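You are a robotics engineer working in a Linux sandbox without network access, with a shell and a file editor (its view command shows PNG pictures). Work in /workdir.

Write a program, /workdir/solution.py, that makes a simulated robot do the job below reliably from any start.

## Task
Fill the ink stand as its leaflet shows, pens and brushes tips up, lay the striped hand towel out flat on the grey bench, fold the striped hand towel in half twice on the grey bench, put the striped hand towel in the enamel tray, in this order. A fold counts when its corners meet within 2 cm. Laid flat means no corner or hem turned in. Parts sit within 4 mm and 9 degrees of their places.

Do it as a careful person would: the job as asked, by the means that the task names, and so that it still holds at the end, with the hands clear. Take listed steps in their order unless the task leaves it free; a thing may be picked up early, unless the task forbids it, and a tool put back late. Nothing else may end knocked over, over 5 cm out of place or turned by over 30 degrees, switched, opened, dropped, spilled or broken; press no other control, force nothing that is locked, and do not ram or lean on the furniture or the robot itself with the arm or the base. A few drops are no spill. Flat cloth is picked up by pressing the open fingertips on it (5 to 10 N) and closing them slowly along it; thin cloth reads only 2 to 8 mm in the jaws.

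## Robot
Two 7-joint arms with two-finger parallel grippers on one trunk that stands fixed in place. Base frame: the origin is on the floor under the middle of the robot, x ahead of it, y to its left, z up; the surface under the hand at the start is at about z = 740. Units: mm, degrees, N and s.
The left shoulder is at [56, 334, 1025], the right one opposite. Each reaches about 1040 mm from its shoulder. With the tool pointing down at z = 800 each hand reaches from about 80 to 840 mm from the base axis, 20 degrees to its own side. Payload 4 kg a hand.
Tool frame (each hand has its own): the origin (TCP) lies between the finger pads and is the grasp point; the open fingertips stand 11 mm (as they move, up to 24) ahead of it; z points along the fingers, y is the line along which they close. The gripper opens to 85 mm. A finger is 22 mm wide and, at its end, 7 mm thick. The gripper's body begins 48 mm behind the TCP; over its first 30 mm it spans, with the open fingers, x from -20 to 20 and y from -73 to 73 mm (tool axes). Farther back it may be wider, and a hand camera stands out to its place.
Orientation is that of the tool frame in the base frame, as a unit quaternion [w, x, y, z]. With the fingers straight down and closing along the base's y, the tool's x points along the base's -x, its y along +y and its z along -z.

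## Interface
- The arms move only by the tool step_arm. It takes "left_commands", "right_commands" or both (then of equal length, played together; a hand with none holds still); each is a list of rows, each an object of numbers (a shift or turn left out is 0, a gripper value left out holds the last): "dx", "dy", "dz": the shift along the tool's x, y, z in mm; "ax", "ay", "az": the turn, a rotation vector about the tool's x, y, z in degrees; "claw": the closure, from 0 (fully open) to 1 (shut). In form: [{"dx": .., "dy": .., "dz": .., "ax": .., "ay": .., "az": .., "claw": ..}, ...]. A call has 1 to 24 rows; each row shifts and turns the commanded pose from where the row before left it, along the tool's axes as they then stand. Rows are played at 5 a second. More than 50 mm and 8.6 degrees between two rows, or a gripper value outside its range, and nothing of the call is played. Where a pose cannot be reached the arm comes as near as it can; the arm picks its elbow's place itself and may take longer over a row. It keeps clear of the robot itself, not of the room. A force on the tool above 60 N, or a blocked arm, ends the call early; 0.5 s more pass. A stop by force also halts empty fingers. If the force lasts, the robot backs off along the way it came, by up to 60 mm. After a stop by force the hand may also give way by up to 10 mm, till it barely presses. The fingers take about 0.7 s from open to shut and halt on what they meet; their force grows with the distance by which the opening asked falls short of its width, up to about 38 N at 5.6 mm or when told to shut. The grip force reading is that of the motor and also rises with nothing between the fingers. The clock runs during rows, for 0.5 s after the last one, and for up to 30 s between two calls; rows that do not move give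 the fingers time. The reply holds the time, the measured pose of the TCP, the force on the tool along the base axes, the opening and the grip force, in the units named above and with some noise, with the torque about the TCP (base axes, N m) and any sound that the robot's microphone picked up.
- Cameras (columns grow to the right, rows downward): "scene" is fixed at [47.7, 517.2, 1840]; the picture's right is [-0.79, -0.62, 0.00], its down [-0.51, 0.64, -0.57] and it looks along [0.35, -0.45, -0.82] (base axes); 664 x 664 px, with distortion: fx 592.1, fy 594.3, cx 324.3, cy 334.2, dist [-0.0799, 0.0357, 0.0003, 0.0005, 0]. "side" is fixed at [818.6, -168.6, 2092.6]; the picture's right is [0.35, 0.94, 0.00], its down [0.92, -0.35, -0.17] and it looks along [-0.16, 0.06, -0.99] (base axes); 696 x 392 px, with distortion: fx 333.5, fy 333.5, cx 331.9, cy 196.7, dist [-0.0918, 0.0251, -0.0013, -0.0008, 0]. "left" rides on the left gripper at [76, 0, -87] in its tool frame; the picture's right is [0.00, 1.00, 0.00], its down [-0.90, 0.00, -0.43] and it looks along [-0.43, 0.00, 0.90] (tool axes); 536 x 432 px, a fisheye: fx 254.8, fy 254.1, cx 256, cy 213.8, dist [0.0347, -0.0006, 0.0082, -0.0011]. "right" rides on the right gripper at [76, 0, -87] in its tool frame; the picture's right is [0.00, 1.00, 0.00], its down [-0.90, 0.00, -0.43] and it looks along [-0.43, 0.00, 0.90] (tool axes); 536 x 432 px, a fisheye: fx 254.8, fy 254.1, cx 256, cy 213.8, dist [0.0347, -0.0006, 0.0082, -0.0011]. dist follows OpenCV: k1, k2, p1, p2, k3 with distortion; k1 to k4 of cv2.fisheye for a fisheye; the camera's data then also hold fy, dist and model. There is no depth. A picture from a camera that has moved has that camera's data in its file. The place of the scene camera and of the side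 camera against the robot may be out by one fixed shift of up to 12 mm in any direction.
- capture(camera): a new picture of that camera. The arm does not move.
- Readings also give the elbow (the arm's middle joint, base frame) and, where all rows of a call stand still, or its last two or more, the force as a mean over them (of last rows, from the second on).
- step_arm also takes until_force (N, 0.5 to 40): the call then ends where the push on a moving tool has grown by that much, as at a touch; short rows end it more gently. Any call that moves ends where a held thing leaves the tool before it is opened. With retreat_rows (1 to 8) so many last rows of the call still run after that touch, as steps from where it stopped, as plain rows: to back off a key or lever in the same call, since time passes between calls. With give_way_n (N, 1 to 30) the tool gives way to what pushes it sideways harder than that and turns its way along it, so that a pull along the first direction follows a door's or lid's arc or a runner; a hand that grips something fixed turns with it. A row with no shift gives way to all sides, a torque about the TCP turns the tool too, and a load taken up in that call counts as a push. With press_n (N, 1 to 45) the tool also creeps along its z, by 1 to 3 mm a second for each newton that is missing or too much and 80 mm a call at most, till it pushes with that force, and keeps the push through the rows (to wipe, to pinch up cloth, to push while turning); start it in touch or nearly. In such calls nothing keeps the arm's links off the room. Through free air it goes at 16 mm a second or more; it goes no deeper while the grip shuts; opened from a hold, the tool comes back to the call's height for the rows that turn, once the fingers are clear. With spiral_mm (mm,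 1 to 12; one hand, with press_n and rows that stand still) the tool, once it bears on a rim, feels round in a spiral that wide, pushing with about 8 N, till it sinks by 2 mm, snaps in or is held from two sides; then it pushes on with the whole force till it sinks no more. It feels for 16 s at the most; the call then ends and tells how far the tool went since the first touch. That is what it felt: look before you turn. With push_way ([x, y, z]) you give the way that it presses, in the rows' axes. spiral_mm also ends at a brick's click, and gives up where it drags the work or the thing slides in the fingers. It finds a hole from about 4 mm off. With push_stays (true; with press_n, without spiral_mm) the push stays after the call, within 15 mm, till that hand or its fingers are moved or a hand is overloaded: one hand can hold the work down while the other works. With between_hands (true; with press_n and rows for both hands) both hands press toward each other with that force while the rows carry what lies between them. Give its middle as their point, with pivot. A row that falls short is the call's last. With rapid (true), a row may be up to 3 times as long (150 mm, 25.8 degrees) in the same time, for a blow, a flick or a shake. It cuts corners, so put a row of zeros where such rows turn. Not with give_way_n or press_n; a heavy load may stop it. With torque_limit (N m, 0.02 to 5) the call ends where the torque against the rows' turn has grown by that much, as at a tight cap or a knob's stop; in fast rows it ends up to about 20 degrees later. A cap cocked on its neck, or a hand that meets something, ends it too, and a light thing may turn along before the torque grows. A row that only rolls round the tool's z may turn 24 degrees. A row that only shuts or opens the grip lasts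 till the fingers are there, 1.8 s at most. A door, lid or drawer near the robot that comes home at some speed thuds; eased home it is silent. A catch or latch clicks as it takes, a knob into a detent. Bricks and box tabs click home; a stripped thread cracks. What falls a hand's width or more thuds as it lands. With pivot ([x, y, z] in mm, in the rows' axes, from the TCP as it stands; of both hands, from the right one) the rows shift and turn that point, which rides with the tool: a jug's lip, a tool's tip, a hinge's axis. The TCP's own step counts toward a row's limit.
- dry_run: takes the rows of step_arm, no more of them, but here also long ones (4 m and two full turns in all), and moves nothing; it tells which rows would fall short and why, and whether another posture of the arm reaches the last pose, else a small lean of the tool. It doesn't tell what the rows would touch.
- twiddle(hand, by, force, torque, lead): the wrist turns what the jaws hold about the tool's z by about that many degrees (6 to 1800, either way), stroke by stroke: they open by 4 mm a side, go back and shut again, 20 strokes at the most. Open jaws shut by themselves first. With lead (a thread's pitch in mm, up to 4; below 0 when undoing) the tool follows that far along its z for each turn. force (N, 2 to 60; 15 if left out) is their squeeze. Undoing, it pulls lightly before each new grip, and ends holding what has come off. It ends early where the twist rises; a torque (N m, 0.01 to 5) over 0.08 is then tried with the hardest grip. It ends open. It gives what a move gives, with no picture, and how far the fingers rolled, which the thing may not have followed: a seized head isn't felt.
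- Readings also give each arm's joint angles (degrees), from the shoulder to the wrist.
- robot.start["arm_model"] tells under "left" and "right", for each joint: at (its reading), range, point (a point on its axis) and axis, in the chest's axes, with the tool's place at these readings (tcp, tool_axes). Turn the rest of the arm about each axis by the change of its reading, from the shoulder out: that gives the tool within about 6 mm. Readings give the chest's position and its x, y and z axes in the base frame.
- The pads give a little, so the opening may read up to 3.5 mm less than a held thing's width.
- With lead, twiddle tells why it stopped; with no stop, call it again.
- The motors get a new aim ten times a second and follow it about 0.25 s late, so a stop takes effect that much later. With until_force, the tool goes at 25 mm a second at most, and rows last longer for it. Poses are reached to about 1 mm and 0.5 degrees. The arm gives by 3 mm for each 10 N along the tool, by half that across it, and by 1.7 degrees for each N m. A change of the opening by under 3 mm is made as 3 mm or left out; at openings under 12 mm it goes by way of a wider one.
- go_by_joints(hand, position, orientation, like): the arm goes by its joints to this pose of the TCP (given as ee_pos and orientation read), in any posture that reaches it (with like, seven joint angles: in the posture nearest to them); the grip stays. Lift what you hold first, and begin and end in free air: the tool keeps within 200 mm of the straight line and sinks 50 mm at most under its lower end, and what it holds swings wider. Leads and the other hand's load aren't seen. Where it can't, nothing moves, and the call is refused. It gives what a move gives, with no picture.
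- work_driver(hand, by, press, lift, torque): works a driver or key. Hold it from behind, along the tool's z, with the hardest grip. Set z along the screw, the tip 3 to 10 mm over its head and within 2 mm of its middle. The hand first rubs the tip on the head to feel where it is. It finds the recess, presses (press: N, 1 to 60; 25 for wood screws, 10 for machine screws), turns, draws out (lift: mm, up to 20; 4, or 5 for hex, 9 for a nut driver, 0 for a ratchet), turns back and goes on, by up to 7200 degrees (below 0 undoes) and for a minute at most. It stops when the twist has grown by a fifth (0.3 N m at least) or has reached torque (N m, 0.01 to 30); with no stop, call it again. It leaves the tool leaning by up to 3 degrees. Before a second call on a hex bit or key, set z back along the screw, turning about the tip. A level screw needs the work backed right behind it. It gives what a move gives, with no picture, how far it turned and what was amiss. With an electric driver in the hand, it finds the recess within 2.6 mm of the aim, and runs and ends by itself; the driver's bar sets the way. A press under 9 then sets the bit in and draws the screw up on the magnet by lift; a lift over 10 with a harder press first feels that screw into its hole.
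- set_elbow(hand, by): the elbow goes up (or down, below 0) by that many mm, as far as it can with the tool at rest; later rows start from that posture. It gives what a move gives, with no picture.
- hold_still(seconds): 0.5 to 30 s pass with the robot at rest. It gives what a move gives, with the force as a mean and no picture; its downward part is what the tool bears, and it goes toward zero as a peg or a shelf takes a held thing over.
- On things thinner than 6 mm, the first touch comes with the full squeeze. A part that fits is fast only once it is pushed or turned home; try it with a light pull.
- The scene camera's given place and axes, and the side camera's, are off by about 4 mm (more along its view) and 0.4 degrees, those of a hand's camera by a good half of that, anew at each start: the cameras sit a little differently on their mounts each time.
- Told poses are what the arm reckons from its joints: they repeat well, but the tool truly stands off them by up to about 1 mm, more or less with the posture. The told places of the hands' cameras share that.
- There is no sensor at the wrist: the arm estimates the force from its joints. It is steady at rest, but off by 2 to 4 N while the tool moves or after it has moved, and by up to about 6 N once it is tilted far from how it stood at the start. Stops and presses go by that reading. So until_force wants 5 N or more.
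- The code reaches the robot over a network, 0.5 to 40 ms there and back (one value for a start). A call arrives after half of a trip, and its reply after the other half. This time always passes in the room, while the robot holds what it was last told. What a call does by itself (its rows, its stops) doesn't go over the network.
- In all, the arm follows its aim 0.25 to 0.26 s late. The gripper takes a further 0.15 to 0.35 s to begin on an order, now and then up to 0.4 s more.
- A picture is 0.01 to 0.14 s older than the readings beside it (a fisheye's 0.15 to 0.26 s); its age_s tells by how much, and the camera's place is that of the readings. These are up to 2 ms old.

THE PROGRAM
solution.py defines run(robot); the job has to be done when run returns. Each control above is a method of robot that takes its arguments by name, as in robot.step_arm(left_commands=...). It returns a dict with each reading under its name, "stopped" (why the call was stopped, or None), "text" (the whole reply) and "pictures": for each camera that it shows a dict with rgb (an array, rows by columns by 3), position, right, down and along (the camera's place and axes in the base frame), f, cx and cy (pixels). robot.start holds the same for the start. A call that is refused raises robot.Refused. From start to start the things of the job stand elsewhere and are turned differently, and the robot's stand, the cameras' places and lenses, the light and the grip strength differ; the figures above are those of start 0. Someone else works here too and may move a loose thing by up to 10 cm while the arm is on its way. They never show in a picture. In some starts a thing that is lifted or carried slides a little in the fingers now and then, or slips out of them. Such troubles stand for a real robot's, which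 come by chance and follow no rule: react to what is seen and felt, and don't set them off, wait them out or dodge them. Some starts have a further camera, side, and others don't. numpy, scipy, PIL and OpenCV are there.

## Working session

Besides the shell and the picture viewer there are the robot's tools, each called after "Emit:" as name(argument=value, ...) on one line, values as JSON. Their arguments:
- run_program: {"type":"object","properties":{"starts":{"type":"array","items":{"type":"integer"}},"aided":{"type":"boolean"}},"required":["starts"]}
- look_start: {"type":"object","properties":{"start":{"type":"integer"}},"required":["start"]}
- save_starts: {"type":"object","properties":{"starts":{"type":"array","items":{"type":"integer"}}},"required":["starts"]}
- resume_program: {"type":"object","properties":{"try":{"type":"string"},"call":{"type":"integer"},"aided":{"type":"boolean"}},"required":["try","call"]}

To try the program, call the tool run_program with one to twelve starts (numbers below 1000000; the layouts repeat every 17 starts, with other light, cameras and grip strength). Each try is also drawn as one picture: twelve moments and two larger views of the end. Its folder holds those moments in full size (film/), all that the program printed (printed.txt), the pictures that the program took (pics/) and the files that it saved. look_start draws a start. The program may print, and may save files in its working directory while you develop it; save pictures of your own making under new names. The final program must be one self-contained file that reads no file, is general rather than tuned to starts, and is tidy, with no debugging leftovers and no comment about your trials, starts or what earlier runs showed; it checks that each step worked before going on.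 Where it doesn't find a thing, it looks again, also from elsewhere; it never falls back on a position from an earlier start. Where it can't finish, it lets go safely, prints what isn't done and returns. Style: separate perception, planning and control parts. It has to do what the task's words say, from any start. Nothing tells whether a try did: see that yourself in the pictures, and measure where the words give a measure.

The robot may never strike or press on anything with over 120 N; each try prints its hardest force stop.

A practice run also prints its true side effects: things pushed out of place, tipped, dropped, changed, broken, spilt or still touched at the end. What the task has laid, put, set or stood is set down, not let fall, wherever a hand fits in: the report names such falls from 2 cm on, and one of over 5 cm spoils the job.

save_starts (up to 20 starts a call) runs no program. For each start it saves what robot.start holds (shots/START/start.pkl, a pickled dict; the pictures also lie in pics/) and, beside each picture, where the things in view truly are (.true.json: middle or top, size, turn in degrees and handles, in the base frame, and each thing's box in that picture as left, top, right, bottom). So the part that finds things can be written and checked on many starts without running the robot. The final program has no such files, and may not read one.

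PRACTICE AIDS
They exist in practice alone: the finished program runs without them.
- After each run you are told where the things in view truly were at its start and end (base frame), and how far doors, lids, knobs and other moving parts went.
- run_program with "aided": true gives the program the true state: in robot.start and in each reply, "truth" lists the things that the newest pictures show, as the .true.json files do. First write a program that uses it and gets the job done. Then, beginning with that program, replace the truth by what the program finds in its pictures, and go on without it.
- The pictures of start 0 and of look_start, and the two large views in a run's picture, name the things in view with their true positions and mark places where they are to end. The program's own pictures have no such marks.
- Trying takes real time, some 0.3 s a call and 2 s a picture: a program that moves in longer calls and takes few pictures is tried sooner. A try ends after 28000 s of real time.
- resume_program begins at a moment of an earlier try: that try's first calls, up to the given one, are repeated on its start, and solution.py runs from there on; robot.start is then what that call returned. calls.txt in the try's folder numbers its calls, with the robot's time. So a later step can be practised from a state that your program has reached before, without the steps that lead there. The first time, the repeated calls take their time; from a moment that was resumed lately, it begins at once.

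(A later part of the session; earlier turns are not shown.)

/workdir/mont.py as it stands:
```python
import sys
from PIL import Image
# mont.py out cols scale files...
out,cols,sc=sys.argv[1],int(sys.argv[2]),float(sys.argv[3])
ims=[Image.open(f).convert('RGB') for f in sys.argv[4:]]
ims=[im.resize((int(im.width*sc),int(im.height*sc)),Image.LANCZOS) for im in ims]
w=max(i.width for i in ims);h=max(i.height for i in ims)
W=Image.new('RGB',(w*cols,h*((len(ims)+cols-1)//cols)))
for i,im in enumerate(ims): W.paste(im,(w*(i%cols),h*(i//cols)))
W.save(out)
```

```bash
cd /workdir; cat src/c1_plan.py; cat src/c0_arm.py
```

```text
# --------------------------------------------------------------------------------------
# Planning: clearance and grips
# --------------------------------------------------------------------------------------

def hand_points(opening):
    """Points on the outside of a hand and its camera, in the tool frame."""
    half, tip = opening / 2, FINGER_REACH - 13.0 * (opening / 85.0) ** 3
    finger = np.vstack([box_points((-11, half, tip - 38), (11, half + 7, tip), 3),
                        box_points((-15, half, tip - 62), (15, half + 26, tip - 42), 3),
                        box_points((-20, 10, -78), (20, 50 + half * 0.55, -52), 3)])
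    body = [ring_points(radius, z, 10) for radius, z in ((39, -85), (40, -110), (44, -140), (46, -180), (46, -230), (50, -300))]
    return np.vstack([finger, finger * [1, -1, 1], *body, CAMERA_MOUNT + box_points((-21, -21, -26), (21, 21, 14), 3)])


class Relief:
    """A height map of all that the hands have to keep clear of; before the first survey, a cautious guess."""

    CELL = 4.0

    def __init__(self, scene, without=None, towel=True):
        self.plan = plan = Plan([], (60.0, -1000.0), (1150.0, 760.0), BENCH_Z, self.CELL)
        if scene is None:
            self.heights, self.wall = BENCH_Z + np.where(plan.xy[..., 0] < 640.0, 190.0, 290.0), -650.0
            return
        bench = scene.resample(scene.bench, plan)
        known = np.zeros(bench.shape, bool)
        heights = np.full(bench.shape, BENCH_Z, np.float32)

        def add(mask, top):
            heights[mask] = np.maximum(heights, top)[mask]
            known[grown(mask, 14 / self.CELL)] = True

        if scene.board is not None:
            add(plan.inside(footprint(scene.board, scene.board_size)), BOARD_TOP)
        if scene.tray is not None:
            floor = plan.inside(footprint(scene.tray, TRAY_SIZE - 30.0))
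            add(floor, TRAY_FLOOR)
            add(plan.inside(footprint(scene.tray, TRAY_SIZE + 6.0)) & ~floor, TRAY_TOP)
        if scene.stand is not None:
            add(plan.inside(footprint(scene.stand, STAND_SIZE + 4.0)), STAND_TOP)
            for part in scene.seated - {without}:
                seat = scene.seat_of(part)
                if part.shape is BOTTLE:
                    add(plan.inside(footprint(seat, (32.0, 32.0))), SEAT_Z + 39.0)
                add(plan.near(seat.point, {BOTTLE: 12.0, POT: 19.0, PEN: 10.0}[part.shape]), SEAT_Z + part.shape.height)
        for part, spots in scene.spots.items():
            if part.shape is not PEN and spots and part not in scene.seated:
                add(plan.near(spots[0], 27.0), BENCH_Z if part is without else scene.floor_under(spots[0]) + part.shape.height)
        if scene.towel is not None:
            cloth = scene.resample(scene.towel, plan)
            rise = np.minimum(85.0, 15.0 + 2.0 * self.CELL * ndimage.distance_transform_edt(cloth))
            add(cloth, BENCH_Z + rise * towel)
        if scene.leaflet is not None:
            local = scene.leaflet.local(np.dstack([plan.xy, heights]))
            add((local[..., 0] > -5.0) & (local[..., 0] < 280.0) & (np.abs(local[..., 1]) < 225.0), BENCH_Z + np.minimum(2.05 * (local[..., 0] + 5.0), 275.0))
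        add(opened(shrunk(bench, 3) & scene.resample(scene.plan.seen & ~scene.bare, plan) & ~known, 2), BENCH_Z + 50.0)
        self.wall = float(plan.xy[bench][:, 1].min())
        heights[plan.xy[..., 1] < self.wall + 30.0] = 2000.0
        self.heights = heights
        free = bench & (heights < BENCH_Z + 1.0) & scene.resample(scene.plan.seen, plan)
        self.room = (ndimage.distance_transform_edt(free) * self.CELL).astype(np.float32)

    def clearance(self, pose, points):
        """The least height of these tool points above what lies under them."""
        world = pose.place(points)
        cells = np.clip(np.round((world[:, :2] - self.plan.low) / self.CELL).astype(int), 0, np.array(self.heights.shape) - 1)
        return float((world[:, 2] - self.heights[cells[:, 0], cells[:, 1]]).min())

    def free_places(self, room, cost, count=150):
        """Bare places of the bench with so much room around them, the cheapest first."""
        places, rooms = self.plan.xy[::4, ::4].reshape(-1, 2), self.room[::4, ::4].ravel()
        places, rooms = places[rooms >= room], rooms[rooms >= room]
        return places[np.argsort(cost(places, rooms))][:count]


def crossing_level(hand, start, goal, relief, points):
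    """The height at which a hand can go straight from above one pose to above another."""
    across = path_through(hand, [start.at_height(BENCH_Z), start.at_height(BENCH_Z), goal.at_height(BENCH_Z)], 8.0)
    return BENCH_Z + 22.0 - min(relief.clearance(pose, points) for pose in across)


def swing_route(hand, arm, joints, start, goals, level, relief, points):
    """A way by the joints from above `start` to above the first goal, into the posture that suits all goals best."""
    for higher in (0.0, 30.0, 65.0, 110.0, 170.0):
        leaving, arrival = (pose.at_height(max(pose.point[2], level + higher)) for pose in (start, goals[0]))
        first = joints
        for pose in path_through(hand, [start, leaving]):
            first = arm.followed(first, pose)
        last, strain = arm.best_posture(first, [arrival] + path_through(hand, [arrival, *goals]), relief.wall)
        swing = [arm.links(first + (last - first) * share)[0] for share in np.linspace(0.0, 1.0, 30)]
        if min(relief.clearance(pose, points) for pose in swing) > 20.0:
            return leaving, arrival, last, strain
    return None


def camera_above(hand, point, height, facing, tilt=0.0):
    """The tool pose that puts its camera this high over a point, the wrist leaning away from the camera by `tilt`."""
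    axes = tool_axes(facing, -tilt * way(facing))
    return Pose(at(point, BENCH_Z + height) - axes @ CAMERA_MOUNT, axes)


def viewpoint(hand, relief, point, height, facing=None, tilts=(0.0, 15.0, -12.0, 28.0), load=None):
    """A tool pose that is in reach and clear of things, with the camera over a point; None if there is none."""
    points = hand_points(85.0) if load is None else np.vstack([hand_points(20.0), load])
    if facing is None:
        facing = heading(at(point, 0.0) - shoulder(hand))
    for higher in (0.0, 50.0, 100.0, 160.0):
        for turned in (0.0, 40.0, -40.0, 80.0, -80.0, 115.0, -115.0):
            for tilt in tilts:
                pose = camera_above(hand, point, height + higher, facing + turned, tilt)
                if reachable(hand, pose) and relief.clearance(pose, points) > 20.0:
                    return pose
    return None


@dataclass
class Grip:
    """A hand's hold on a part: the tool's frame in the part's frame."""
    hand: str
    part: Part
    tool: Pose
    opening: float

    def tool_for(self, frame):
        return Pose(frame.place(self.tool.point), frame.axes @ self.tool.axes)

    def part_in(self, tool):
        axes = tool.axes @ self.tool.axes.T
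        return Pose(tool.point - axes @ self.tool.point, axes)

    @property
    def load(self):
        return self.tool.local(np.vstack([*self.part.shape.pieces, UP * self.part.shape.height]))


def on_its_side(frame):
    """The same axis as `frame`, rolled so that x points down and y is level."""
    axis = frame.axes[:, 2]
    level = unit(np.cross(UP, axis))
    return Pose(frame.point, np.array([np.cross(level, axis), level, axis]).T)


def standing_grips(hand, part):
    """From above, on the upper part of the body."""
    return [Grip(hand, part, Pose(UP * 47.0, tool_axes(facing)), part.shape.width + 22.0)
            for facing in range(0, 360, 90 if part.shape is BOTTLE else 15)]


def lying_grips(hand, part, frame, floor, slanted):
    """Across a lying part. A slanted grip comes from the side of its top, so that the hand can then stand it up."""
    grips = []
    for angle, flip in ((40.0, 1.0),) if slanted else ((90.0, 1.0), (90.0, -1.0)):
        cos, sin = way(angle)
        along = {(PEN, True): 62.0, (PEN, False): 60.0, (BOTTLE, True): 37.0, (BOTTLE, False): 20.0, (POT, True): 38.0, (POT, False): 26.0}[part.shape, slanted]
        axes = np.array([[-cos * flip, 0.0, -sin * flip], [0.0, flip, 0.0], [sin, 0.0, -cos]]).T
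        lowest = -(frame.axes @ axes @ box_points((-11, 0, 0), (11, 0, FINGER_REACH)).T)[2].min()
        above = max(8.0, floor + 1.5 + lowest - frame.place(UP * (along - 11.0 * slanted))[2])
        grips.append(Grip(hand, part, Pose(np.array([-above, 0.0, along]), axes), part.shape.width + (16.0 if part.shape is PEN else 22.0)))
    return grips


def best_grip(grips, frame, relief, least=-1.0):
    """Of the grips in reach, the one with the most room for the hand and the least roll of the wrist."""
    scored = []
    for grip in grips:
        tool = grip.tool_for(frame)
        if reachable(grip.hand, tool):
            rooms = [relief.clearance(tool, hand_points(grip.opening + more)) for more in (0.0, 14.0)]
            if rooms[0] > least:
                scored.append((min(rooms[0], 5.0) + 0.3 * min(rooms[1], 5.0) - 0.03 * wrist_roll(grip.hand, tool), grip))
    return max(scored, key=lambda entry: entry[0])[1] if scored else None


def resting_place(grip, relief, near, floor_lying, lying, avoid=()):
    """Where the held part can be set down so that the right hand can take it on from there."""
    part, hand = grip.part, grip.hand

    def cost(places, rooms):
        return 0.25 * np.linalg.norm(places - near[:2], axis=1) - np.minimum(rooms, 90.0)

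    for place in relief.free_places(45.0, cost, 400):
        if any(distance(place, spot) < 60.0 for spot in avoid) or not 330.0 < distance(place, shoulder("right")) < 640.0:
            continue
        if lying:
            frames = [lying_frame(place - way(angle) * part.shape.height / 2, floor_lying, angle) for angle in (-90, -60, -120, -30, -150, 0, 180)]
        else:
            frames = [level_frame(place, BENCH_Z, angle) for angle in range(0, 360, 30)]
            frames.sort(key=lambda frame: wrist_roll(hand, grip.tool_for(frame)))
        for frame in frames:
            tool = grip.tool_for(frame)
            if not reachable(hand, tool, 115.0):
                continue
            points = np.vstack([hand_points(grip.opening), grip.load])
            own_low = tool.place(points)[:, 2].min() - BENCH_Z
            if relief.clearance(tool, points) < min(own_low, 10.0) - 0.5:
                continue
            if not lying or best_grip(lying_grips("right", part, frame, BENCH_Z, True), frame, relief) is not None:
                return frame
    return None


def seating_frame(grip, scene, relief, opening):
    """The part's frame in its seat, turned so that the hand has room. A pen's flats go square to the stand."""
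    part = grip.part
    base = facing_and_lean(grip.hand, grip.tool_for(level_frame((0.0, 0.0), 0.0, 0.0)).axes)[0]
    if part.shape is PEN:
        facings = (-60.0, -120.0, -90.0, -75.0, -105.0) if opening > 12.1 else (-90.0, -75.0, -105.0, -60.0)
    else:
        facings = (0.0, 90.0, -90.0)
    frames = [scene.seat_of(part, facing - base) for facing in facings]
    body = hand_points(grip.opening)
    body = body[body[:, 2] < -30.0]
    frames = [frame for frame in frames if reachable(grip.hand, grip.tool_for(frame), 135.0)]
    return max(frames, key=lambda frame: min(8.0, relief.clearance(grip.tool_for(frame), body)), default=None)


def towel_in_the_way(scene):
    """Whether the towel lies on the stand or against a part that is still to be seated."""
    if scene.towel is None:
        return False
    plan, reach = scene.plan, np.zeros_like(scene.towel)
    if scene.stand is None:
        return True
    reach |= plan.inside(footprint(scene.stand, STAND_SIZE + 8.0))
    for part, spots in scene.spots.items():
        if part.shape is not PEN and part not in scene.seated:
            if not spots:
                return True
            reach |= plan.near(spots[0], 40.0)
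    return plan.area(reach & scene.towel) > 60.0


def towel_handles(scene):
    """Points well inside the heap, away from the stand and the parts, to lift it by."""
    plan, cloth = scene.plan, scene.towel.copy()
    if scene.stand is not None:
        cloth &= ~plan.inside(footprint(scene.stand, STAND_SIZE + 50.0))
    for spots in scene.spots.values():
        if spots:
            cloth &= ~plan.near(spots[0], 45.0)
    depth, handles = ndimage.distance_transform_edt(cloth), []
    while depth.max() > 0 and len(handles) < 4:
        handles.append(plan.xy.reshape(-1, 2)[depth.argmax()])
        depth[plan.near(handles[-1], 45.0)] = 0
    return handles


def towel_siding(scene):
    """A bare place for the heap while the stand is filled, and the way in which it has the most room."""
    relief = Relief(scene, towel=False)
    taken = relief.room == 0
    if scene.stand is not None:
        lane = level_frame(scene.stand.place([25.0, -150.0, 0.0]), BENCH_Z, scene.stand.yaw)
        taken |= relief.plan.inside(footprint(lane, (90.0, 110.0)))
    room = ndimage.distance_transform_edt(~taken) * relief.CELL
    places = relief.plan.xy
    span = np.linalg.norm(places - shoulder("right")[:2], axis=-1)
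    score = np.where((span > 290.0) & (span < 640.0), np.minimum(room, 130.0) - 0.04 * span, -1000.0)
    place = places.reshape(-1, 2)[score.argmax()]
    angle = max(range(0, 180, 15), key=lambda angle: relief.plan.values(room, place + np.outer([-60.0, 60.0], way(angle))).min())
    return place, way(angle)


# --------------------------------------------------------------------------------------
# Planning: the arms' paths and postures
# --------------------------------------------------------------------------------------

UPPER_ARM, FOREARM, HAND_LENGTH = 421.0, 314.0, 309.0


def shoulder(hand):
    return np.array([60.0, 335.0 * SIDE[hand], 1025.0])


def wrist_roll(hand, pose):
    """How far the camera is turned from the way the arm points."""
    pointing = heading(pose.point - pose.axes[:, 2] * HAND_LENGTH - shoulder(hand))
    return abs(facing_and_lean(hand, pose.axes)[0] - pointing)


def reachable(hand, pose, roll=125.0):
    """Whether the arm holds this tool pose with its elbow up and its joints off their ends."""
    span = pose.point - pose.axes[:, 2] * HAND_LENGTH - shoulder(hand)
    length = np.linalg.norm(span)
    if not 262.0 < length < 715.0:
        return False
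    bend = np.arccos((length ** 2 + FOREARM ** 2 - UPPER_ARM ** 2) / (2 * length * FOREARM))
    forearm = unit(span) * np.cos(bend) - unit(UP - unit(span) * unit(span)[2]) * np.sin(bend)
    return angle_between(forearm, pose.axes[:, 2]) < 110.0 and wrist_roll(hand, pose) < roll


def line_of(hand, start, end, rows):
    """Tool poses on the way from one to another, with the roll kept inside the wrist's range."""
    first, last = facing_and_lean(hand, start.axes), facing_and_lean(hand, end.axes)
    poses = []
    for share in np.arange(1, rows + 1) / rows:
        angles = first + (last - first) * share
        poses.append(Pose(start.point + (end.point - start.point) * share, tool_axes(angles[0], angles[1:])))
    return poses


def rows_needed(hand, start, end, step):
    change = facing_and_lean(hand, end.axes) - facing_and_lean(hand, start.axes)
    swing = np.hypot(abs(change[0]) + 0.5 * np.linalg.norm(change[1:]), np.linalg.norm(change[1:]))
    return int(max(1, np.ceil(np.linalg.norm(end.point - start.point) / step), np.ceil(swing / 8.0)))


def path_through(hand, poses, step=45.0):
    """One pose per row, from the first of these poses through the others."""
    return [pose for start, end in zip(poses, poses[1:]) for pose in line_of(hand, start, end, rows_needed(hand, start, end, step))]


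class Arm:
    """An arm's kinematics. The robot follows rows with the least joint motion, so its elbow drifts."""

    def __init__(self, start, hand):
        model = start["arm_model"][hand]
        chest = Pose(np.array(start["chest position"], float), np.array(start["chest axes"], float).T)
        self.side, self.told, self.limits = SIDE[hand], np.array(model["at"], float), np.array(model["range"], float)
        self.points, self.axes = chest.place(model["point"]), np.array(model["axis"], float) @ chest.axes.T
        self.tool = Pose(chest.place(model["tcp"]), chest.axes @ np.array(model["tool_axes"], float).T)

    def links(self, joints):
        """The tool's pose, and a point on each joint's axis with its direction."""
        frame, points, axes = Pose(np.zeros(3), np.eye(3)), [], []
        for point, axis, swing in zip(self.points, self.axes, turn(self.axes * (joints - self.told)[:, None])):
            points.append(frame.place(point))
            axes.append(frame.axes @ axis)
            frame = Pose(frame.place(point - swing @ point), frame.axes @ swing)
        return Pose(frame.place(self.tool.point), frame.axes @ self.tool.axes), np.array(points), np.array(axes)

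    def followed(self, joints, goal):
        """The joints after a short move of the tool to `goal`."""
        for _ in range(3):
            tool, points, axes = self.links(joints)
            jacobian = np.vstack([np.cross(axes, tool.point - points).T / 1000.0, axes.T])
            miss = np.r_[(goal.point - tool.point) / 1000.0, Rotation.from_matrix(goal.axes @ tool.axes.T).as_rotvec()]
            joints = joints + np.degrees(jacobian.T @ np.linalg.solve(jacobian @ jacobian.T + 1e-4 * np.eye(6), miss))
        return joints

    def swing_axes(self, span):
        """Across the line from shoulder to wrist: the way up, and the way outward."""
        top = unit(UP - unit(span) * unit(span)[2])
        return np.array([top, self.side * np.cross(top, unit(span))])

    def posture(self, pose, swivel, wrist_sign):
        """The joints for a tool pose, with the elbow swung outward by `swivel` and the wrist bent one way or the other."""
        span = pose.point - pose.axes[:, 2] * HAND_LENGTH - self.points[1]
        cos = np.clip((UPPER_ARM ** 2 + span @ span - FOREARM ** 2) / (2 * UPPER_ARM * np.linalg.norm(span)), -1.0, 1.0)
        upper = unit(span) * cos + way(swivel) @ self.swing_axes(span) * np.sqrt(1.0 - cos ** 2)
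        wanted = [UP, upper, span - upper * UPPER_ARM, pose.axes[:, 2], pose.axes[:, 0]]
        joints = np.zeros(7)
        joints[1::2] = np.array([angle_between(*wanted[index:index + 2]) for index in range(3)]) * [1.0, 1.0, wrist_sign]
        for index in range(4):
            tool, points, axes = self.links(joints)
            now, goal, axis = (points[3] - points[1], points[5] - points[3], tool.axes[:, 2], tool.axes[:, 0])[index], wanted[index + 1], axes[2 * index]
            joints[2 * index] = heading([now @ goal - (now @ axis) * (goal @ axis), np.cross(now, goal) @ axis])
        return self.followed(joints, pose)

    def strain(self, joints, path, wall):
        """How near a path comes to the joints' ends, the wall or a straight wrist. Under 0 it is easy, from 10 on it would fail."""
        worst = -10.0
        for pose in path:
            joints = self.followed(joints, pose)
            tool, points, _ = self.links(joints)
            swivel = heading(self.swing_axes(points[5] - points[1]) @ (points[3] - points[1]))
            slack = np.minimum(joints - self.limits[:, 0], self.limits[:, 1] - joints) * [0.4, 1.0, 0.4, 2.0, 0.4, 2.0, 0.4]
            worst = max(worst, 11.0 - slack.min(), 0.25 * (wall + 125.0 - points[3, 1]), 0.25 * (abs(swivel - 15.0) - 38.0),
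                        0.5 * (16.0 - abs(joints[5])), 3.0 * np.linalg.norm(tool.point - pose.point) - 10.0)
            if worst > 40.0:
                break
        return float(worst)

    def best_posture(self, joints, path, wall):
        """The posture at the first pose of a path from which it goes best, and its strain; nearer to `joints` is better."""
        postures = [self.posture(path[0], swivel, sign) for swivel in (20.0, 5.0, 35.0, -12.0, 48.0) for sign in (1.0, -1.0)]
        postures = [posture for posture in postures if abs(posture[4]) < 140.0] or postures
        strains = [self.strain(posture, path, wall) for posture in postures]
        best = np.argmin([max(strain, -3.0) + 0.02 * abs(posture - joints).max() + 0.1 * index
                          for index, (strain, posture) in enumerate(zip(strains, postures))])
        return postures[best], strains[best]
```

```bash
cd /workdir; for r in 025 026 027 028; do echo == $r; grep '^\*' runs/${r}_start*/log.txt | grep -v strain | cut -c1-210 | head -14; done; grep -v '^\*' runs/028_start*/log.txt | sed -n 1,14p | cut -c1-200;  grep -v '^\*' runs/027_start*/log.txt | sed -n 1,14p | cut -c1-200
```

```text
== 025
* {'s': 14, 'op': 50, 'press': 9.0, 'rows': 10, 'low': 170}
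* start w85.1 tip [ 30  12 313] [180 -66   2] [-174  -64    3] [-181  -64    1] [176 -62   1] meet [  5   7 354 357 361 350] top 5 0.52
* pressed w50.7 tip [ 0 52 -1] [180 -66   2] [-174  -64    3] [-181  -64    1] [176 -62   1] meet [  5   7 354 357 361 350] top 5 0.52
* closing w23.5 tip [-1 52  2] [174 -53   2] [-169  -54    3] [-176  -53    1] [170 -50   1] meet [  5   7 343 345 350 338] top 19 0.49
* closing w4.5 tip [-1 53  2] [173 -36   2] [-165  -46    3] [-171  -44    1] [169 -34   1] meet [  4   6 337 339 343 334] top 24 0.48
* closed w4.5 tip [ 0 51 13] [180 -36   2] [-169  -44    3] [-175  -43    1] [176 -33   1] meet [  4   6 348 350 354 344] top 27 0.49
* half w3.9 tip [ 0 50 91] [142 -26   2] [-136  -22    3] [-141  -20    1] [138 -24   1] meet [  4   6 277 279 283 273] top 105 0.37
* hangs w4.5 tip [ -1  49 235] [28  1 39] [ 4 19 39] [ 9 25 31] [11 29 35] meet [32 10 29  6 31 12] top 249 0.1
* contact w3.9 tip [-50  49 166] [-77  -3   1] [-106   14    3] [-109   22    2] [-102   28    1] meet [40  8 34  8 40 14] top 179 0.13
* laid w3.9 tip [100  51  18] [-75   0   1] [-94  28   3] [-100   35    3] [-94  38   1] meet [43  8 35  7 43 10] top 27 0.27
* free w25.2 tip [134  50  94] [-75   0   1] [-95  28   3] [-100   35    3] [-94  38   1] meet [43  7 35  7 43 10] top 24 0.27
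== 026
* {'s': 14, 'op': 50}
* start w85.1 tip [ -7 -73 224] [180 -66   2] [-174  -64    3] [-181  -64    1] [176 -62   1] meet [  5   7 354 357 361 350] top 5 0.52
* CRASH Traceback (most recent call last):
== 027
* {'s': 14, 'op': 50}
* start w85.1 tip [ -7 -73 224] [180 -66   2] [-174  -64    3] [-181  -64    1] [176 -62   1] meet [  5   7 354 357 361 350] top 5 0.52
* hold True -87.5034529643255
* #6 t179 took {'right': (4.8, None)} r->c1:195 | open 0.49 top 28 z [2 3 1 1]
* closed w4.8 tip [185  -1  14] [  95 -180    2] [ 93 170   3] [ 95 176   1] [  97 -176    1] meet [  4   6 350 352 356 346] top 28 0.49
* hangs w4.5 tip [-24 -92 225] [ -15 -118   23] [ -34 -107   29] [ -33 -100   21] [ -29 -104   24] meet [19 10 22  6 25  7] top 239 0.09
* edge w4.5 tip [ 39 -56 122] [ 13 -67   1] [-30 -99 -58] [-28 -95 -66] [ -24 -100  -62] meet [80  9 79  7 83  7] top 137 0.12
* laid w4.5 tip [205  40  12] [ 86 -13   1] [ 25 -43   4] [ 19 -42   2] [ 25 -46   1] meet [69  6 68  7 73  4] top 24 0.26
* free w24.4 tip [239  40  88] [ 86 -13   1] [ 25 -43   4] [ 19 -42   2] [ 25 -46   1] meet [69  6 68  7 73  4] top 19 0.27
* around w38.4 tip [198  40  13] [ 86 -13   1] [ 25 -43   4] [ 19 -42   2] [ 25 -46   1] meet [69  6 68  7 73  4] top 19 0.27
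* regrasp w2.5 tip [198  40  13] [ 85 -13   1] [ 23 -44   4] [ 18 -43   3] [ 24 -47   1] meet [69  5 69  7 73  4] top 22 0.26
* hangs w2.5 tip [197  40 246] [216  -2  63] [172   4  54] [173  12  44] [178   6  47] meet [42 12 45  8 49  9] top 257 0.11
* turned w2.5 tip [-150   75  246] [-161  113   59] [-121   94   52] [-127   87   43] [-130   91   46] meet [39 12 44  5 45 11] top 260 0.11
* edge w2.5 tip [-64  26 189] [-107   95   12] [-41  69   1] [-126   84   20] [-127   84   22] meet [24 88 71  2 23 89] top 204 0.14
== 028
* {'s': 14, 'op': 50}
* start w85.1 tip [ -7 -73 224] [180 -66   2] [-174  -64    3] [-181  -64    1] [176 -62   1] meet [  5   7 354 357 361 350] top 5 0.52
* hold True -87.5034529643255
* #5 t175 took {'right': (2.5, None)} r->c1:193 | open 0.48 top 25 z [2 3 1 1]
* closed w2.5 tip [184  -2   9] [ 113 -186    2] [ 82 161   3] [ 83 168   1] [ 115 -182    1] meet [  4   7 348 351 355 344] top 25 0.48
* hangs w2.5 tip [-46 -77 227] [-85 -96  42] [ -89 -137   45] [ -97 -120   33] [ -90 -107   36] meet [13 22 41 15 28 31] top 239 0.12
* down w2.5 tip [-46 -77 127] [-45 -91 -60] [ -65 -131  -60] [ -76 -113  -72] [ -57 -100  -69] meet [17 24 44 23 39 33] top 139 0.11
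* edge w2.5 tip [ -1 -77 127] [-17 -94 -56] [ -35 -137  -56] [ -47 -123  -67] [ -40 -109  -64] meet [28 21 46 15 43 29] top 139 0.11
* laid w2.5 tip [204  41  12] [ 38 -54   1] [ 52 -91   1] [ 34 -78   1] [ 34 -63   1] meet [ 9 22 39 15 24 33] top 29 0.24
* free w24.4 tip [238  40  87] [ 38 -55   1] [ 52 -91   1] [ 34 -78   1] [ 34 -64   1] meet [ 9 22 38 14 23 32] top 29 0.24
* around w38.4 tip [197  41  13] [ 38 -55   1] [ 52 -91   1] [ 34 -78   1] [ 34 -64   1] meet [ 9 22 38 14 23 32] top 29 0.24
* regrasp w2.8 tip [197  41  12] [ 36 -58   1] [ 51 -95   1] [ 32 -82   1] [ 32 -68   1] meet [10 23 39 14 24 33] top 28 0.25
* hangs w2.8 tip [196  41 228] [182  14  34] [172 -21  40] [171  -1  26] [177   7  28] meet [10 24 36 10 20 30] top 239 0.09
* turned w2.5 tip [ -47 -215  227] [ -55 -214   35] [ -32 -189   32] [ -40 -206   23] [ -49 -212   27] meet [10 20 34 11 20 29] top 237 0.1
  #1 t164 R 6 [482.5 -38.4 843.6] w50.4 F [-1.3  1.2 -0.5]  
  #2 t168 R 2 [482.3 -38.2 769.2] w50.4 F [-2.1  0.3  0.4] {'until_force': 10.0} 
  #3 t170 R 5 [483.  -37.9 762.6] w50.7 F [-2.  -0.2  7.6] {'press_n': 9.0} 
  #4 t174 R 9 [483.7 -37.2 766.2] w2.8 F [-1.1 -1.3  8.4] {'press_n': 9.0} 
  #5 t175 R 1 [482.3 -39.  772.7] w2.5 F [-2.4 -1.3 -0.1]  
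  #6 t179 L 15 [358.  234.  863.7] w85.1 F [-1.1 -0.7 -1.2]  
  #7 t184 R 24 [ 279.1 -109.5  989. ] w2.5 F [-1.2 -0.1 -0.3]  
  #8 t185 R 1 [ 262.8 -114.1  988.6] w2.5 F [-1.4  0.1  1. ]  
  #9 t187 R 5 [ 263.  -114.7  888.4] w2.5 F [-2.9  1.5 -0.5]  
  #12 t189 R 3 [ 308.2 -114.8  888.4] w2.5 F [-3.5 -1.3  0. ]  
  #13 t192 R 16 [514.    3.3 773.3] w2.5 F [-2.9  1.   0.7]  
  #16 t195 R 2 [514.3   3.1 773.2] w24.4 F [-2.5  1.8  0.2]  
  #17 t197 R 7 [541.5   2.9 850.1] w24.4 F [-2.   0.   0.5]  
  #20 t199 R 4 [543.3   3.5 780.3] w38.4 F [-0.3  2.2  0.7]  
  #1 t164 R 6 [483.2 -38.3 843.9] w50.4 F [-1.5  1.2 -0.5]  
  #2 t168 R 2 [482.2 -38.7 768.7] w50.4 F [-2.3  0.   0.8] {'until_force': 10.0} 
  #3 t170 R 5 [483.2 -38.  762.5] w51.2 F [-2.2 -1.7  9.4] {'press_n': 9.0} 
  #4 t177 R 9 [483.8 -37.8 766.2] w4.8 F [-0.9 -2.2  8.6] {'press_n': 9.0} 
  #5 t179 R 4 [482.8 -37.9 766.3] w4.8 F [-1.2 -1.2  4.6] {'press_n': 3.0} 
  #6 t179 R 1 [482.5 -38.6 777.8] w4.8 F [-2.  -1.4 -0.4]  
  #7 t182 L 11 [358.2 263.3 911.6] w85.1 F [0.8 1.4 0.5]  
  #8 t187 R 23 [ 278.6 -129.5  988.2] w4.5 F [-1.8  0.1  0.6]  
  #9 t190 R 9 [341.7 -93.1 885.8] w4.5 F [-0.9 -1.8  1. ]  
  #12 t194 R 14 [514.2   3.  773. ] w4.5 F [-1.6  1.8  1.9]  
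  #15 t196 R 2 [514.6   2.6 773.4] w24.4 F [-1.8  1.6  1.6]  
  #16 t198 R 7 [542.9   2.5 851.1] w24.4 F [-2.   1.3  0.4]  
  #19 t201 R 4 [545.4   2.1 780.2] w38.4 F [-1.6  1.6 -0.7]  
  #20 t202 R 4 [507.4   2.9 773.8] w38.4 F [-0.1 -0.4  2.2]  
```

```bash
cd /workdir; cat src/e2_stand.py
```

```text
class StandFiller:
    """The first step: every part into its seat, in the leaflet's order."""

    def __init__(self, worker):
        self.worker, self.hands = worker, worker.hands
        self.calibrated = False

    @property
    def scene(self):
        return self.worker.scene

    def run(self):
        for attempt in range(4):
            if self.scene.stand is None and attempt:
                self.worker.survey(aside=40.0 * (-1) ** attempt)
            elif towel_in_the_way(self.scene):
                self.move_towel_aside()
        if self.scene.stand is None:
            raise Unfinished("the ink stand was not found")
        self.calibrate()
        for _ in range(3):
            for part in PARTS:
                if part not in self.scene.seated:
                    self.seat(part)
            if self.check():
                return
        raise Unfinished("not in the ink stand: " + ", ".join(part.name for part in PARTS if part not in self.scene.seated))

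    def move_towel_aside(self):
        worker, hands, scene = self.worker, self.hands, self.scene
        relief, (place, along) = Relief(scene), towel_siding(scene)
        for handle in towel_handles(scene):
            facings = [heading(at(handle, 0.0) - shoulder("right")) + turned for turned in (0.0, 45.0, -45.0, 90.0, -90.0)]
            tools = [Pose(at(handle, BENCH_Z + 28.0), tool_axes(facing)) for facing in facings]
            solid = Relief(scene, towel=False)
            tool = max(tools, key=lambda tool: min(4.0, solid.clearance(tool, hand_points(45.0))))
            if not (reachable("right", tool) and worker.travel("right", tool.at_height(BENCH_Z + 115.0), relief, opening=40.0)):
                continue
            hands.move("right", tool.at_height(BENCH_Z + 45.0), until_force=8.0)
            if hands.pose("right").point[2] < BENCH_Z + 56.0 and worker.pinch({"right": tool}, 40.0):
                high = BENCH_Z + 430.0
                over = Pose(at(place - along * 15.0, high), tool_axes(heading(at(place, 0.0) - shoulder("right"))))
                if hands.move("right", tool.at_height(high), over, step=25.0) is None:
                    hands.move("right", over.at_height(BENCH_Z + 200.0), Pose(at(place + along * 35.0, BENCH_Z + 55.0), over.axes), step=25.0)
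                break
            hands.move("right", tool.at_height(BENCH_Z + 115.0), opening=40.0)
        hands.stay(["right"], 2, opening=55.0)
        worker.survey()

    def find_stand_in(self, view):
        """Fit the stand in one view, from where it was or else from where its colour shows."""
        rough = find_stand(Plan.around([view], self.scene.stand.point, 260.0, STAND_TOP, 2.0))
        fits = [fit_stand([view], start) for start in (self.scene.stand, rough) if start is not None]
        stand, _, agreeing = max(fits, key=lambda fit: fit[2])
        return stand if agreeing > 0.22 else None

    def look_at_stand(self, load=None):
        """Update the stand's frame from a close look; return that view, or None."""
        for higher in (0.0, 90.0, 40.0):
            stand = self.scene.stand
            view = self.worker.look_down("right", stand.point, 215.0 + higher, Relief(self.scene), facing=stand.yaw, load=load)
            found = self.find_stand_in(view) if view else None
            if found is not None:
                self.scene.stand = found
                if distance(found.point, stand.point) < 30.0:
                    return view
        return None

    def calibrate(self):
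        """Find how the right camera sits on its mount, from views of the empty stand."""
        worker = self.worker
        for _ in range(3):
            first = self.look_at_stand()
            stand, relief = self.scene.stand, Relief(self.scene)
            views = [first] + [worker.look_down("right", stand.place(shift), height, relief, facing=stand.yaw + turned)
                               for shift, height, turned in (((-10, 0, 0), 215.0, 90.0), ((-20, 0, 0), 300.0, 0.0), ((-15, -20, 0), 230.0, -75.0))]
            stand, error, agreeing = fit_stand([view for view in views if view is not None], stand, calibrate=True)
            note("calibrate", stand, error, agreeing)
            if agreeing > 0.3:
                self.scene.stand, worker.mount_error["right"] = stand, error
                return

    def examine(self, part, spot):
        """The frame of a part near `spot`, from two close looks; None if it does not show there."""
        worker, relief = self.worker, Relief(self.scene)
        for _ in range(3):
            hand = "right" if distance(spot, shoulder("right")) < 690.0 else "left"
            options = {"facing": 90.0, "tilts": (25.0, 10.0, 0.0)} if part.shape is PEN and hand == "right" else {}
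            first = worker.look_down(hand, spot, 225.0, relief, **options)
            if first is None:
                return None
            spots = loose_spots(part, [first], self.scene, spot - 140.0, spot + 140.0)
            seen = min(spots[:2], key=lambda other: distance(other, spot), default=spot)
            if distance(seen, spot) > 35.0:
                spot = seen
                continue
            beside = Pose(first.tool.point + first.tool.axes[:, 0] * 60.0, first.tool.axes)
            if not (reachable(hand, beside) and relief.clearance(beside, hand_points(85.0)) > 15.0):
                beside = first.tool.shifted(-first.tool.axes[:, 0] * 45.0 + UP * 25.0)
            self.hands.move(hand, beside)
            frame = fit_part(part, [first, worker.look(hand)], seen)
            note("examine", part, frame)
            if frame is not None:
                self.scene.spots[part] = [frame.place(UP * min(part.shape.height / 2, PEN_SHAFT / 2))[:2]]
                return frame
            if not spots:
                return None
        return None

    def locate(self, part):
        """Look for a part where it was; then survey again, from elsewhere, and under the towel."""
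        for attempt in range(4):
            if attempt == 2 and self.scene.towel is not None:
                self.move_towel_aside()
            elif attempt:
                stand = self.scene.stand
                self.worker.survey(aside=(0.0, 45.0, -45.0)[attempt - 1])
                self.scene.stand = self.scene.stand or stand
            for spot in list(self.scene.spots.get(part, []))[:3]:
                frame = self.examine(part, spot)
                if frame is not None:
                    return frame
        return None

    def seat(self, part):
        """Take a part to its seat. One that lies badly, or is out of the right hand's reach, is first set down anew."""
        for _ in range(9):
            frame = self.locate(part)
            if frame is None:
                return
            scene, middle = self.scene, frame.place(UP * part.shape.height / 2)
            if tilt_of(frame) < 8.0 and np.linalg.norm(frame.point - scene.seat_of(part).point) < 7.0:
                scene.seated.add(part)
                return
            relief, floor = Relief(scene, without=part), scene.floor_under(middle)
            if tilt_of(frame) < 45.0 and part.shape is not PEN:
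                floors = {scene.floor_under(middle + at(way(angle) * 19.0, 0.0)) for angle in range(0, 360, 45)}
                level = len(floors) == 1 and tilt_of(frame) < 5.0
                if level and abs(frame.point[2] - floor) < 9.0:
                    frame = frame.at_height(floor)
                choices = [(standing_grips("right", part), "seat" if level else "stand"), (standing_grips("left", part), "stand")]
            else:
                frame = on_its_side(frame)
                if part.shape is PEN and abs(tilt_of(frame) - 90.0) < 3.0:
                    frame = frame.at_height(min((BENCH_Z + 6.0, BOARD_TOP + 6.0, BOARD_TOP + 15.0, frame.point[2] + 0.0),
                                                key=lambda z: abs(z - frame.point[2]) or 4.0))
                choices = [(lying_grips("right", part, frame, floor, True), "seat" if part.shape is PEN else "stand")]
                if part.shape is not PEN:
                    choices.append((lying_grips("left", part, frame, floor, True), "stand"))
                choices += [(lying_grips(hand, part, frame, floor, False), "lay") for hand in ("right", "left")]
            solid = Relief(scene, without=part, towel=False)
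            plans = ((best_grip(grips, frame, heights, least), then)
                     for heights, least in ((relief, -1.0), (solid, -1.0), (solid, -30.0)) for grips, then in choices)
            grip, then = next((plan for plan in plans if plan[0] is not None), (None, None))
            note("plan", part, grip and grip.hand, then)
            if grip is None:
                return
            if not self.pick(grip, frame, relief):
                continue
            if then == "seat" and self.insert(grip):
                scene.seated.add(part)
                return
            self.set_down(grip, lying=then == "lay" or part.shape is PEN)

    def holds(self, grip):
        """Whether the part is between the fingers as it was gripped."""
        width = grip.part.shape.width
        return width - 3.5 < self.hands.opening(grip.hand) < width + 3.5

    def pick(self, grip, frame, relief):
        hands, hand, tool = self.hands, grip.hand, grip.tool_for(frame)
        above = tool.shifted(UP * (25.0 if grip.part.shape is PEN else 42.0))
        if not self.worker.travel(hand, above, relief, opening=grip.opening, then=[tool]):
            return False
        hands.move(hand, tool, until_force=9.0)
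        if hands.pose(hand).point[2] < tool.point[2] + 6.0:
            grip.tool = Pose(frame.local(hands.aim[hand].point), grip.tool.axes)
            hands.stay([hand], 3, opening=0.0)
            if self.holds(grip):
                hands.move(hand, tool.shifted(UP * 14.0), step=14.0)
                if self.holds(grip):
                    return True
        hands.stay([hand], 2, opening=grip.opening)
        hands.move(hand, above.shifted(UP * 20.0))
        return False

    def let_go(self, grip):
        """Open a little and leave the part without brushing it."""
        hands, hand = self.hands, grip.hand
        hands.stay([hand], 3, opening=grip.part.shape.width + 13.0)
        tool = hands.aim[hand]
        upright = tilt_of(grip.part_in(tool)) < 45.0
        back = -tool.axes[:, 2] * 48.0 if upright else UP * 45.0
        hands.move(hand, tool.shifted(back), step=16.0)

    def set_down(self, grip, lying):
        """Put the held part on a bare place of the bench, by touch, as it may have slid in the fingers."""
        hands, hand, part = self.hands, grip.hand, grip.part
        relief, tried = Relief(self.scene, without=part), []
        load = np.vstack([grip.load, grip.load - hands.aim[hand].axes.T @ UP * 15.0])
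        for _ in range(4):
            self.scene.spots[part] = [hands.pose(hand).point[:2]]
            if hands.opening(hand) < 2.0:
                return
            frame = resting_place(grip, relief, hands.aim[hand].point, BENCH_Z + part.shape.width / 2, lying, tried)
            if frame is None:
                break
            tool = grip.tool_for(frame)
            tried.append(frame.place(UP * min(part.shape.height, PEN_SHAFT) / 2)[:2])
            if self.worker.travel(hand, tool.shifted(UP * 38.0), relief, load, then=[tool]) and hands.opening(hand) > 2.0:
                self.scene.spots[part] = [tried[-1]]
                break
        hands.move(hand, hands.aim[hand].at_height(BENCH_Z + 5.0), until_force=6.0)
        self.let_go(grip)

    def insert(self, grip):
        """Lower the held part into its seat; tell whether it is in."""
        hands, hand, part = self.hands, grip.hand, grip.part
        for _ in range(3):
            if not self.holds(grip) or self.look_at_stand(grip.load) is None or not self.holds(grip):
                return False
            relief = Relief(self.scene, without=part)
            frame = seating_frame(grip, self.scene, relief, hands.opening(hand))
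            if frame is None:
                return False
            seated = grip.tool_for(frame)
            beside = self.scene.stand.axes[:, 1] * (17.0 if part.shape is PEN else 0.0)
            over = seated.shifted(beside + UP * (STAND_TOP - SEAT_Z + 12.0))
            if not (self.worker.travel(hand, over, relief, grip.load, then=[seated]) and self.holds(grip)):
                return False
            sunk = self.lower_pen(grip, frame) if part.shape is PEN else self.lower_bottle(grip, seated)
            if sunk:
                self.let_go(grip)
                note("seated", part)
                return True
            hands.move(hand, hands.aim[hand].shifted(UP * 30.0), step=15.0)
            hands.forget_press([hand])
        return False

    def press_down(self, hand, force, **options):
        self.hands.stay([hand], 3, press_n=force, push_way=(self.hands.aim[hand].axes.T @ -UP).tolist(), **options)

    def lower_bottle(self, grip, seated):
        """One that lands on the rim is eased in by a spiral. One that has slid in the fingers is home higher up."""
        hands, hand = self.hands, grip.hand
        hands.move(hand, seated.shifted(-UP * 5.0), until_force=6.0)
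        landed = hands.pose(hand).point[2]
        note("touch", grip.part, landed - seated.point[2])
        if self.holds(grip) and landed > seated.point[2] + 7.0:
            self.press_down(hand, 9.0, spiral_mm=5.0)
            note("spiral", grip.part, hands.pose(hand).point[2] - seated.point[2])
        return hands.pose(hand).point[2] < max(seated.point[2] + 13.0, landed - 13.0)

    def lower_pen(self, grip, frame):
        """Stand the pen beside its hole, so that one picture shows both on one level, then shift it by what that shows."""
        hands, hand, part = self.hands, grip.hand, grip.part
        if hands.move(hand, hands.aim[hand].shifted(-UP * 20.0), until_force=6.0) is None:
            return False
        note("touch", part, STAND_TOP - grip.part_in(hands.pose(hand)).point[2])
        view = self.worker.look(hand)
        foot, hole = find_foot(view, part, grip.part_in(view.tool).point), find_hole(view, frame.point)
        note("sight", part, foot is not None and foot - grip.part_in(view.tool).point, hole is not None and hole - frame.point, float(find_hole.score))
        if foot is None or hole is None:
            return False
        on_rim = Pose(view.tool.point + hole - foot, hands.aim[hand].axes)
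        hands.move(hand, hands.aim[hand].shifted(UP * 7.0), on_rim.shifted(UP * 7.0), on_rim.shifted(UP * 4.0), step=9.0)
        note("touch", part, "over")
        hands.move(hand, on_rim.shifted(-UP * 25.0), until_force=6.0)
        note("touch", part, on_rim.point[2] - hands.pose(hand).point[2])
        if self.holds(grip) and 1.5 < on_rim.point[2] - hands.pose(hand).point[2] < 16.0:
            self.press_down(hand, 11.0)
            note("spiral", part, on_rim.point[2] - hands.pose(hand).point[2])
        return on_rim.point[2] - hands.pose(hand).point[2] > 13.0

    def check(self):
        """Look at the filled stand from its front; whatever does not show in its seat is no longer counted in."""
        scene = self.scene
        self.look_at_stand()
        view = self.worker.look_down("right", scene.stand.place([-75.0, 0.0, 0.0]), 330.0, Relief(scene), facing=scene.stand.yaw, tilts=(20.0, 10.0, 0.0))
        for part in list(scene.seated):
            if view is not None and not shows_seated(view, scene, part):
                note("not seated", part)
                scene.seated.discard(part)
                scene.spots[part] = [scene.seat_of(part).point[:2]]
        return len(scene.seated) == len(PARTS)
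```

```bash
cd /workdir; d=runs/028_start32; ls $d | head -30; python3 mont.py v/m.png 3 0.9 $d/a.jpg $d/b.jpg $d/c.jpg $d/d.jpg $d/e.jpg $d/f.jpg; grep '^\*' $d/log.txt | tail -6 | cut -c1-200; python3 -c "import mujoco" ; nproc; free -g
```

```text
a.jpg
b.jpg
c.jpg
calls.txt
d.jpg
e.jpg
f.jpg
film
film.png
log.txt
pics
printed.txt
solution.py
* hangs w2.8 tip [196  41 228] [182  14  34] [172 -21  40] [171  -1  26] [177   7  28] meet [10 24 36 10 20 30] top 239 0.09
* turned w2.5 tip [ -47 -215  227] [ -55 -214   35] [ -32 -189   32] [ -40 -206   23] [ -49 -212   27] meet [10 20 34 11 20 29] top 237 0.1
* down w2.5 tip [ -47 -215  127] [ -43 -192  -67] [ -18 -177  -66] [ -28 -189  -77] [ -36 -194  -74] meet [10 19 29  9 18 26] top 136 0.09
* edge w2.5 tip [  -2 -215  127] [ -14 -199  -65] [  -6 -174  -66] [  -9 -188  -77] [ -13 -196  -73] meet [ 8 18 26  9 17 24] top 137 0.09
* laid w2.8 tip [ 68 -52  12] [-107   56    6] [-95  67   1] [-106   60    3] [-108   55    5] meet [ 1 12 16  5  5 17] top 27 0.26
* free w21.6 tip [ 90 -51  86] [-107   56    6] [-95  67   1] [-106   60    3] [-108   55    5] meet [ 1 12 16  5  5 17] top 26 0.27
2
               total        used        free      shared  buff/cache   available
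Mem:               3           0           3           0           0           3
Swap:              0           0           0
```

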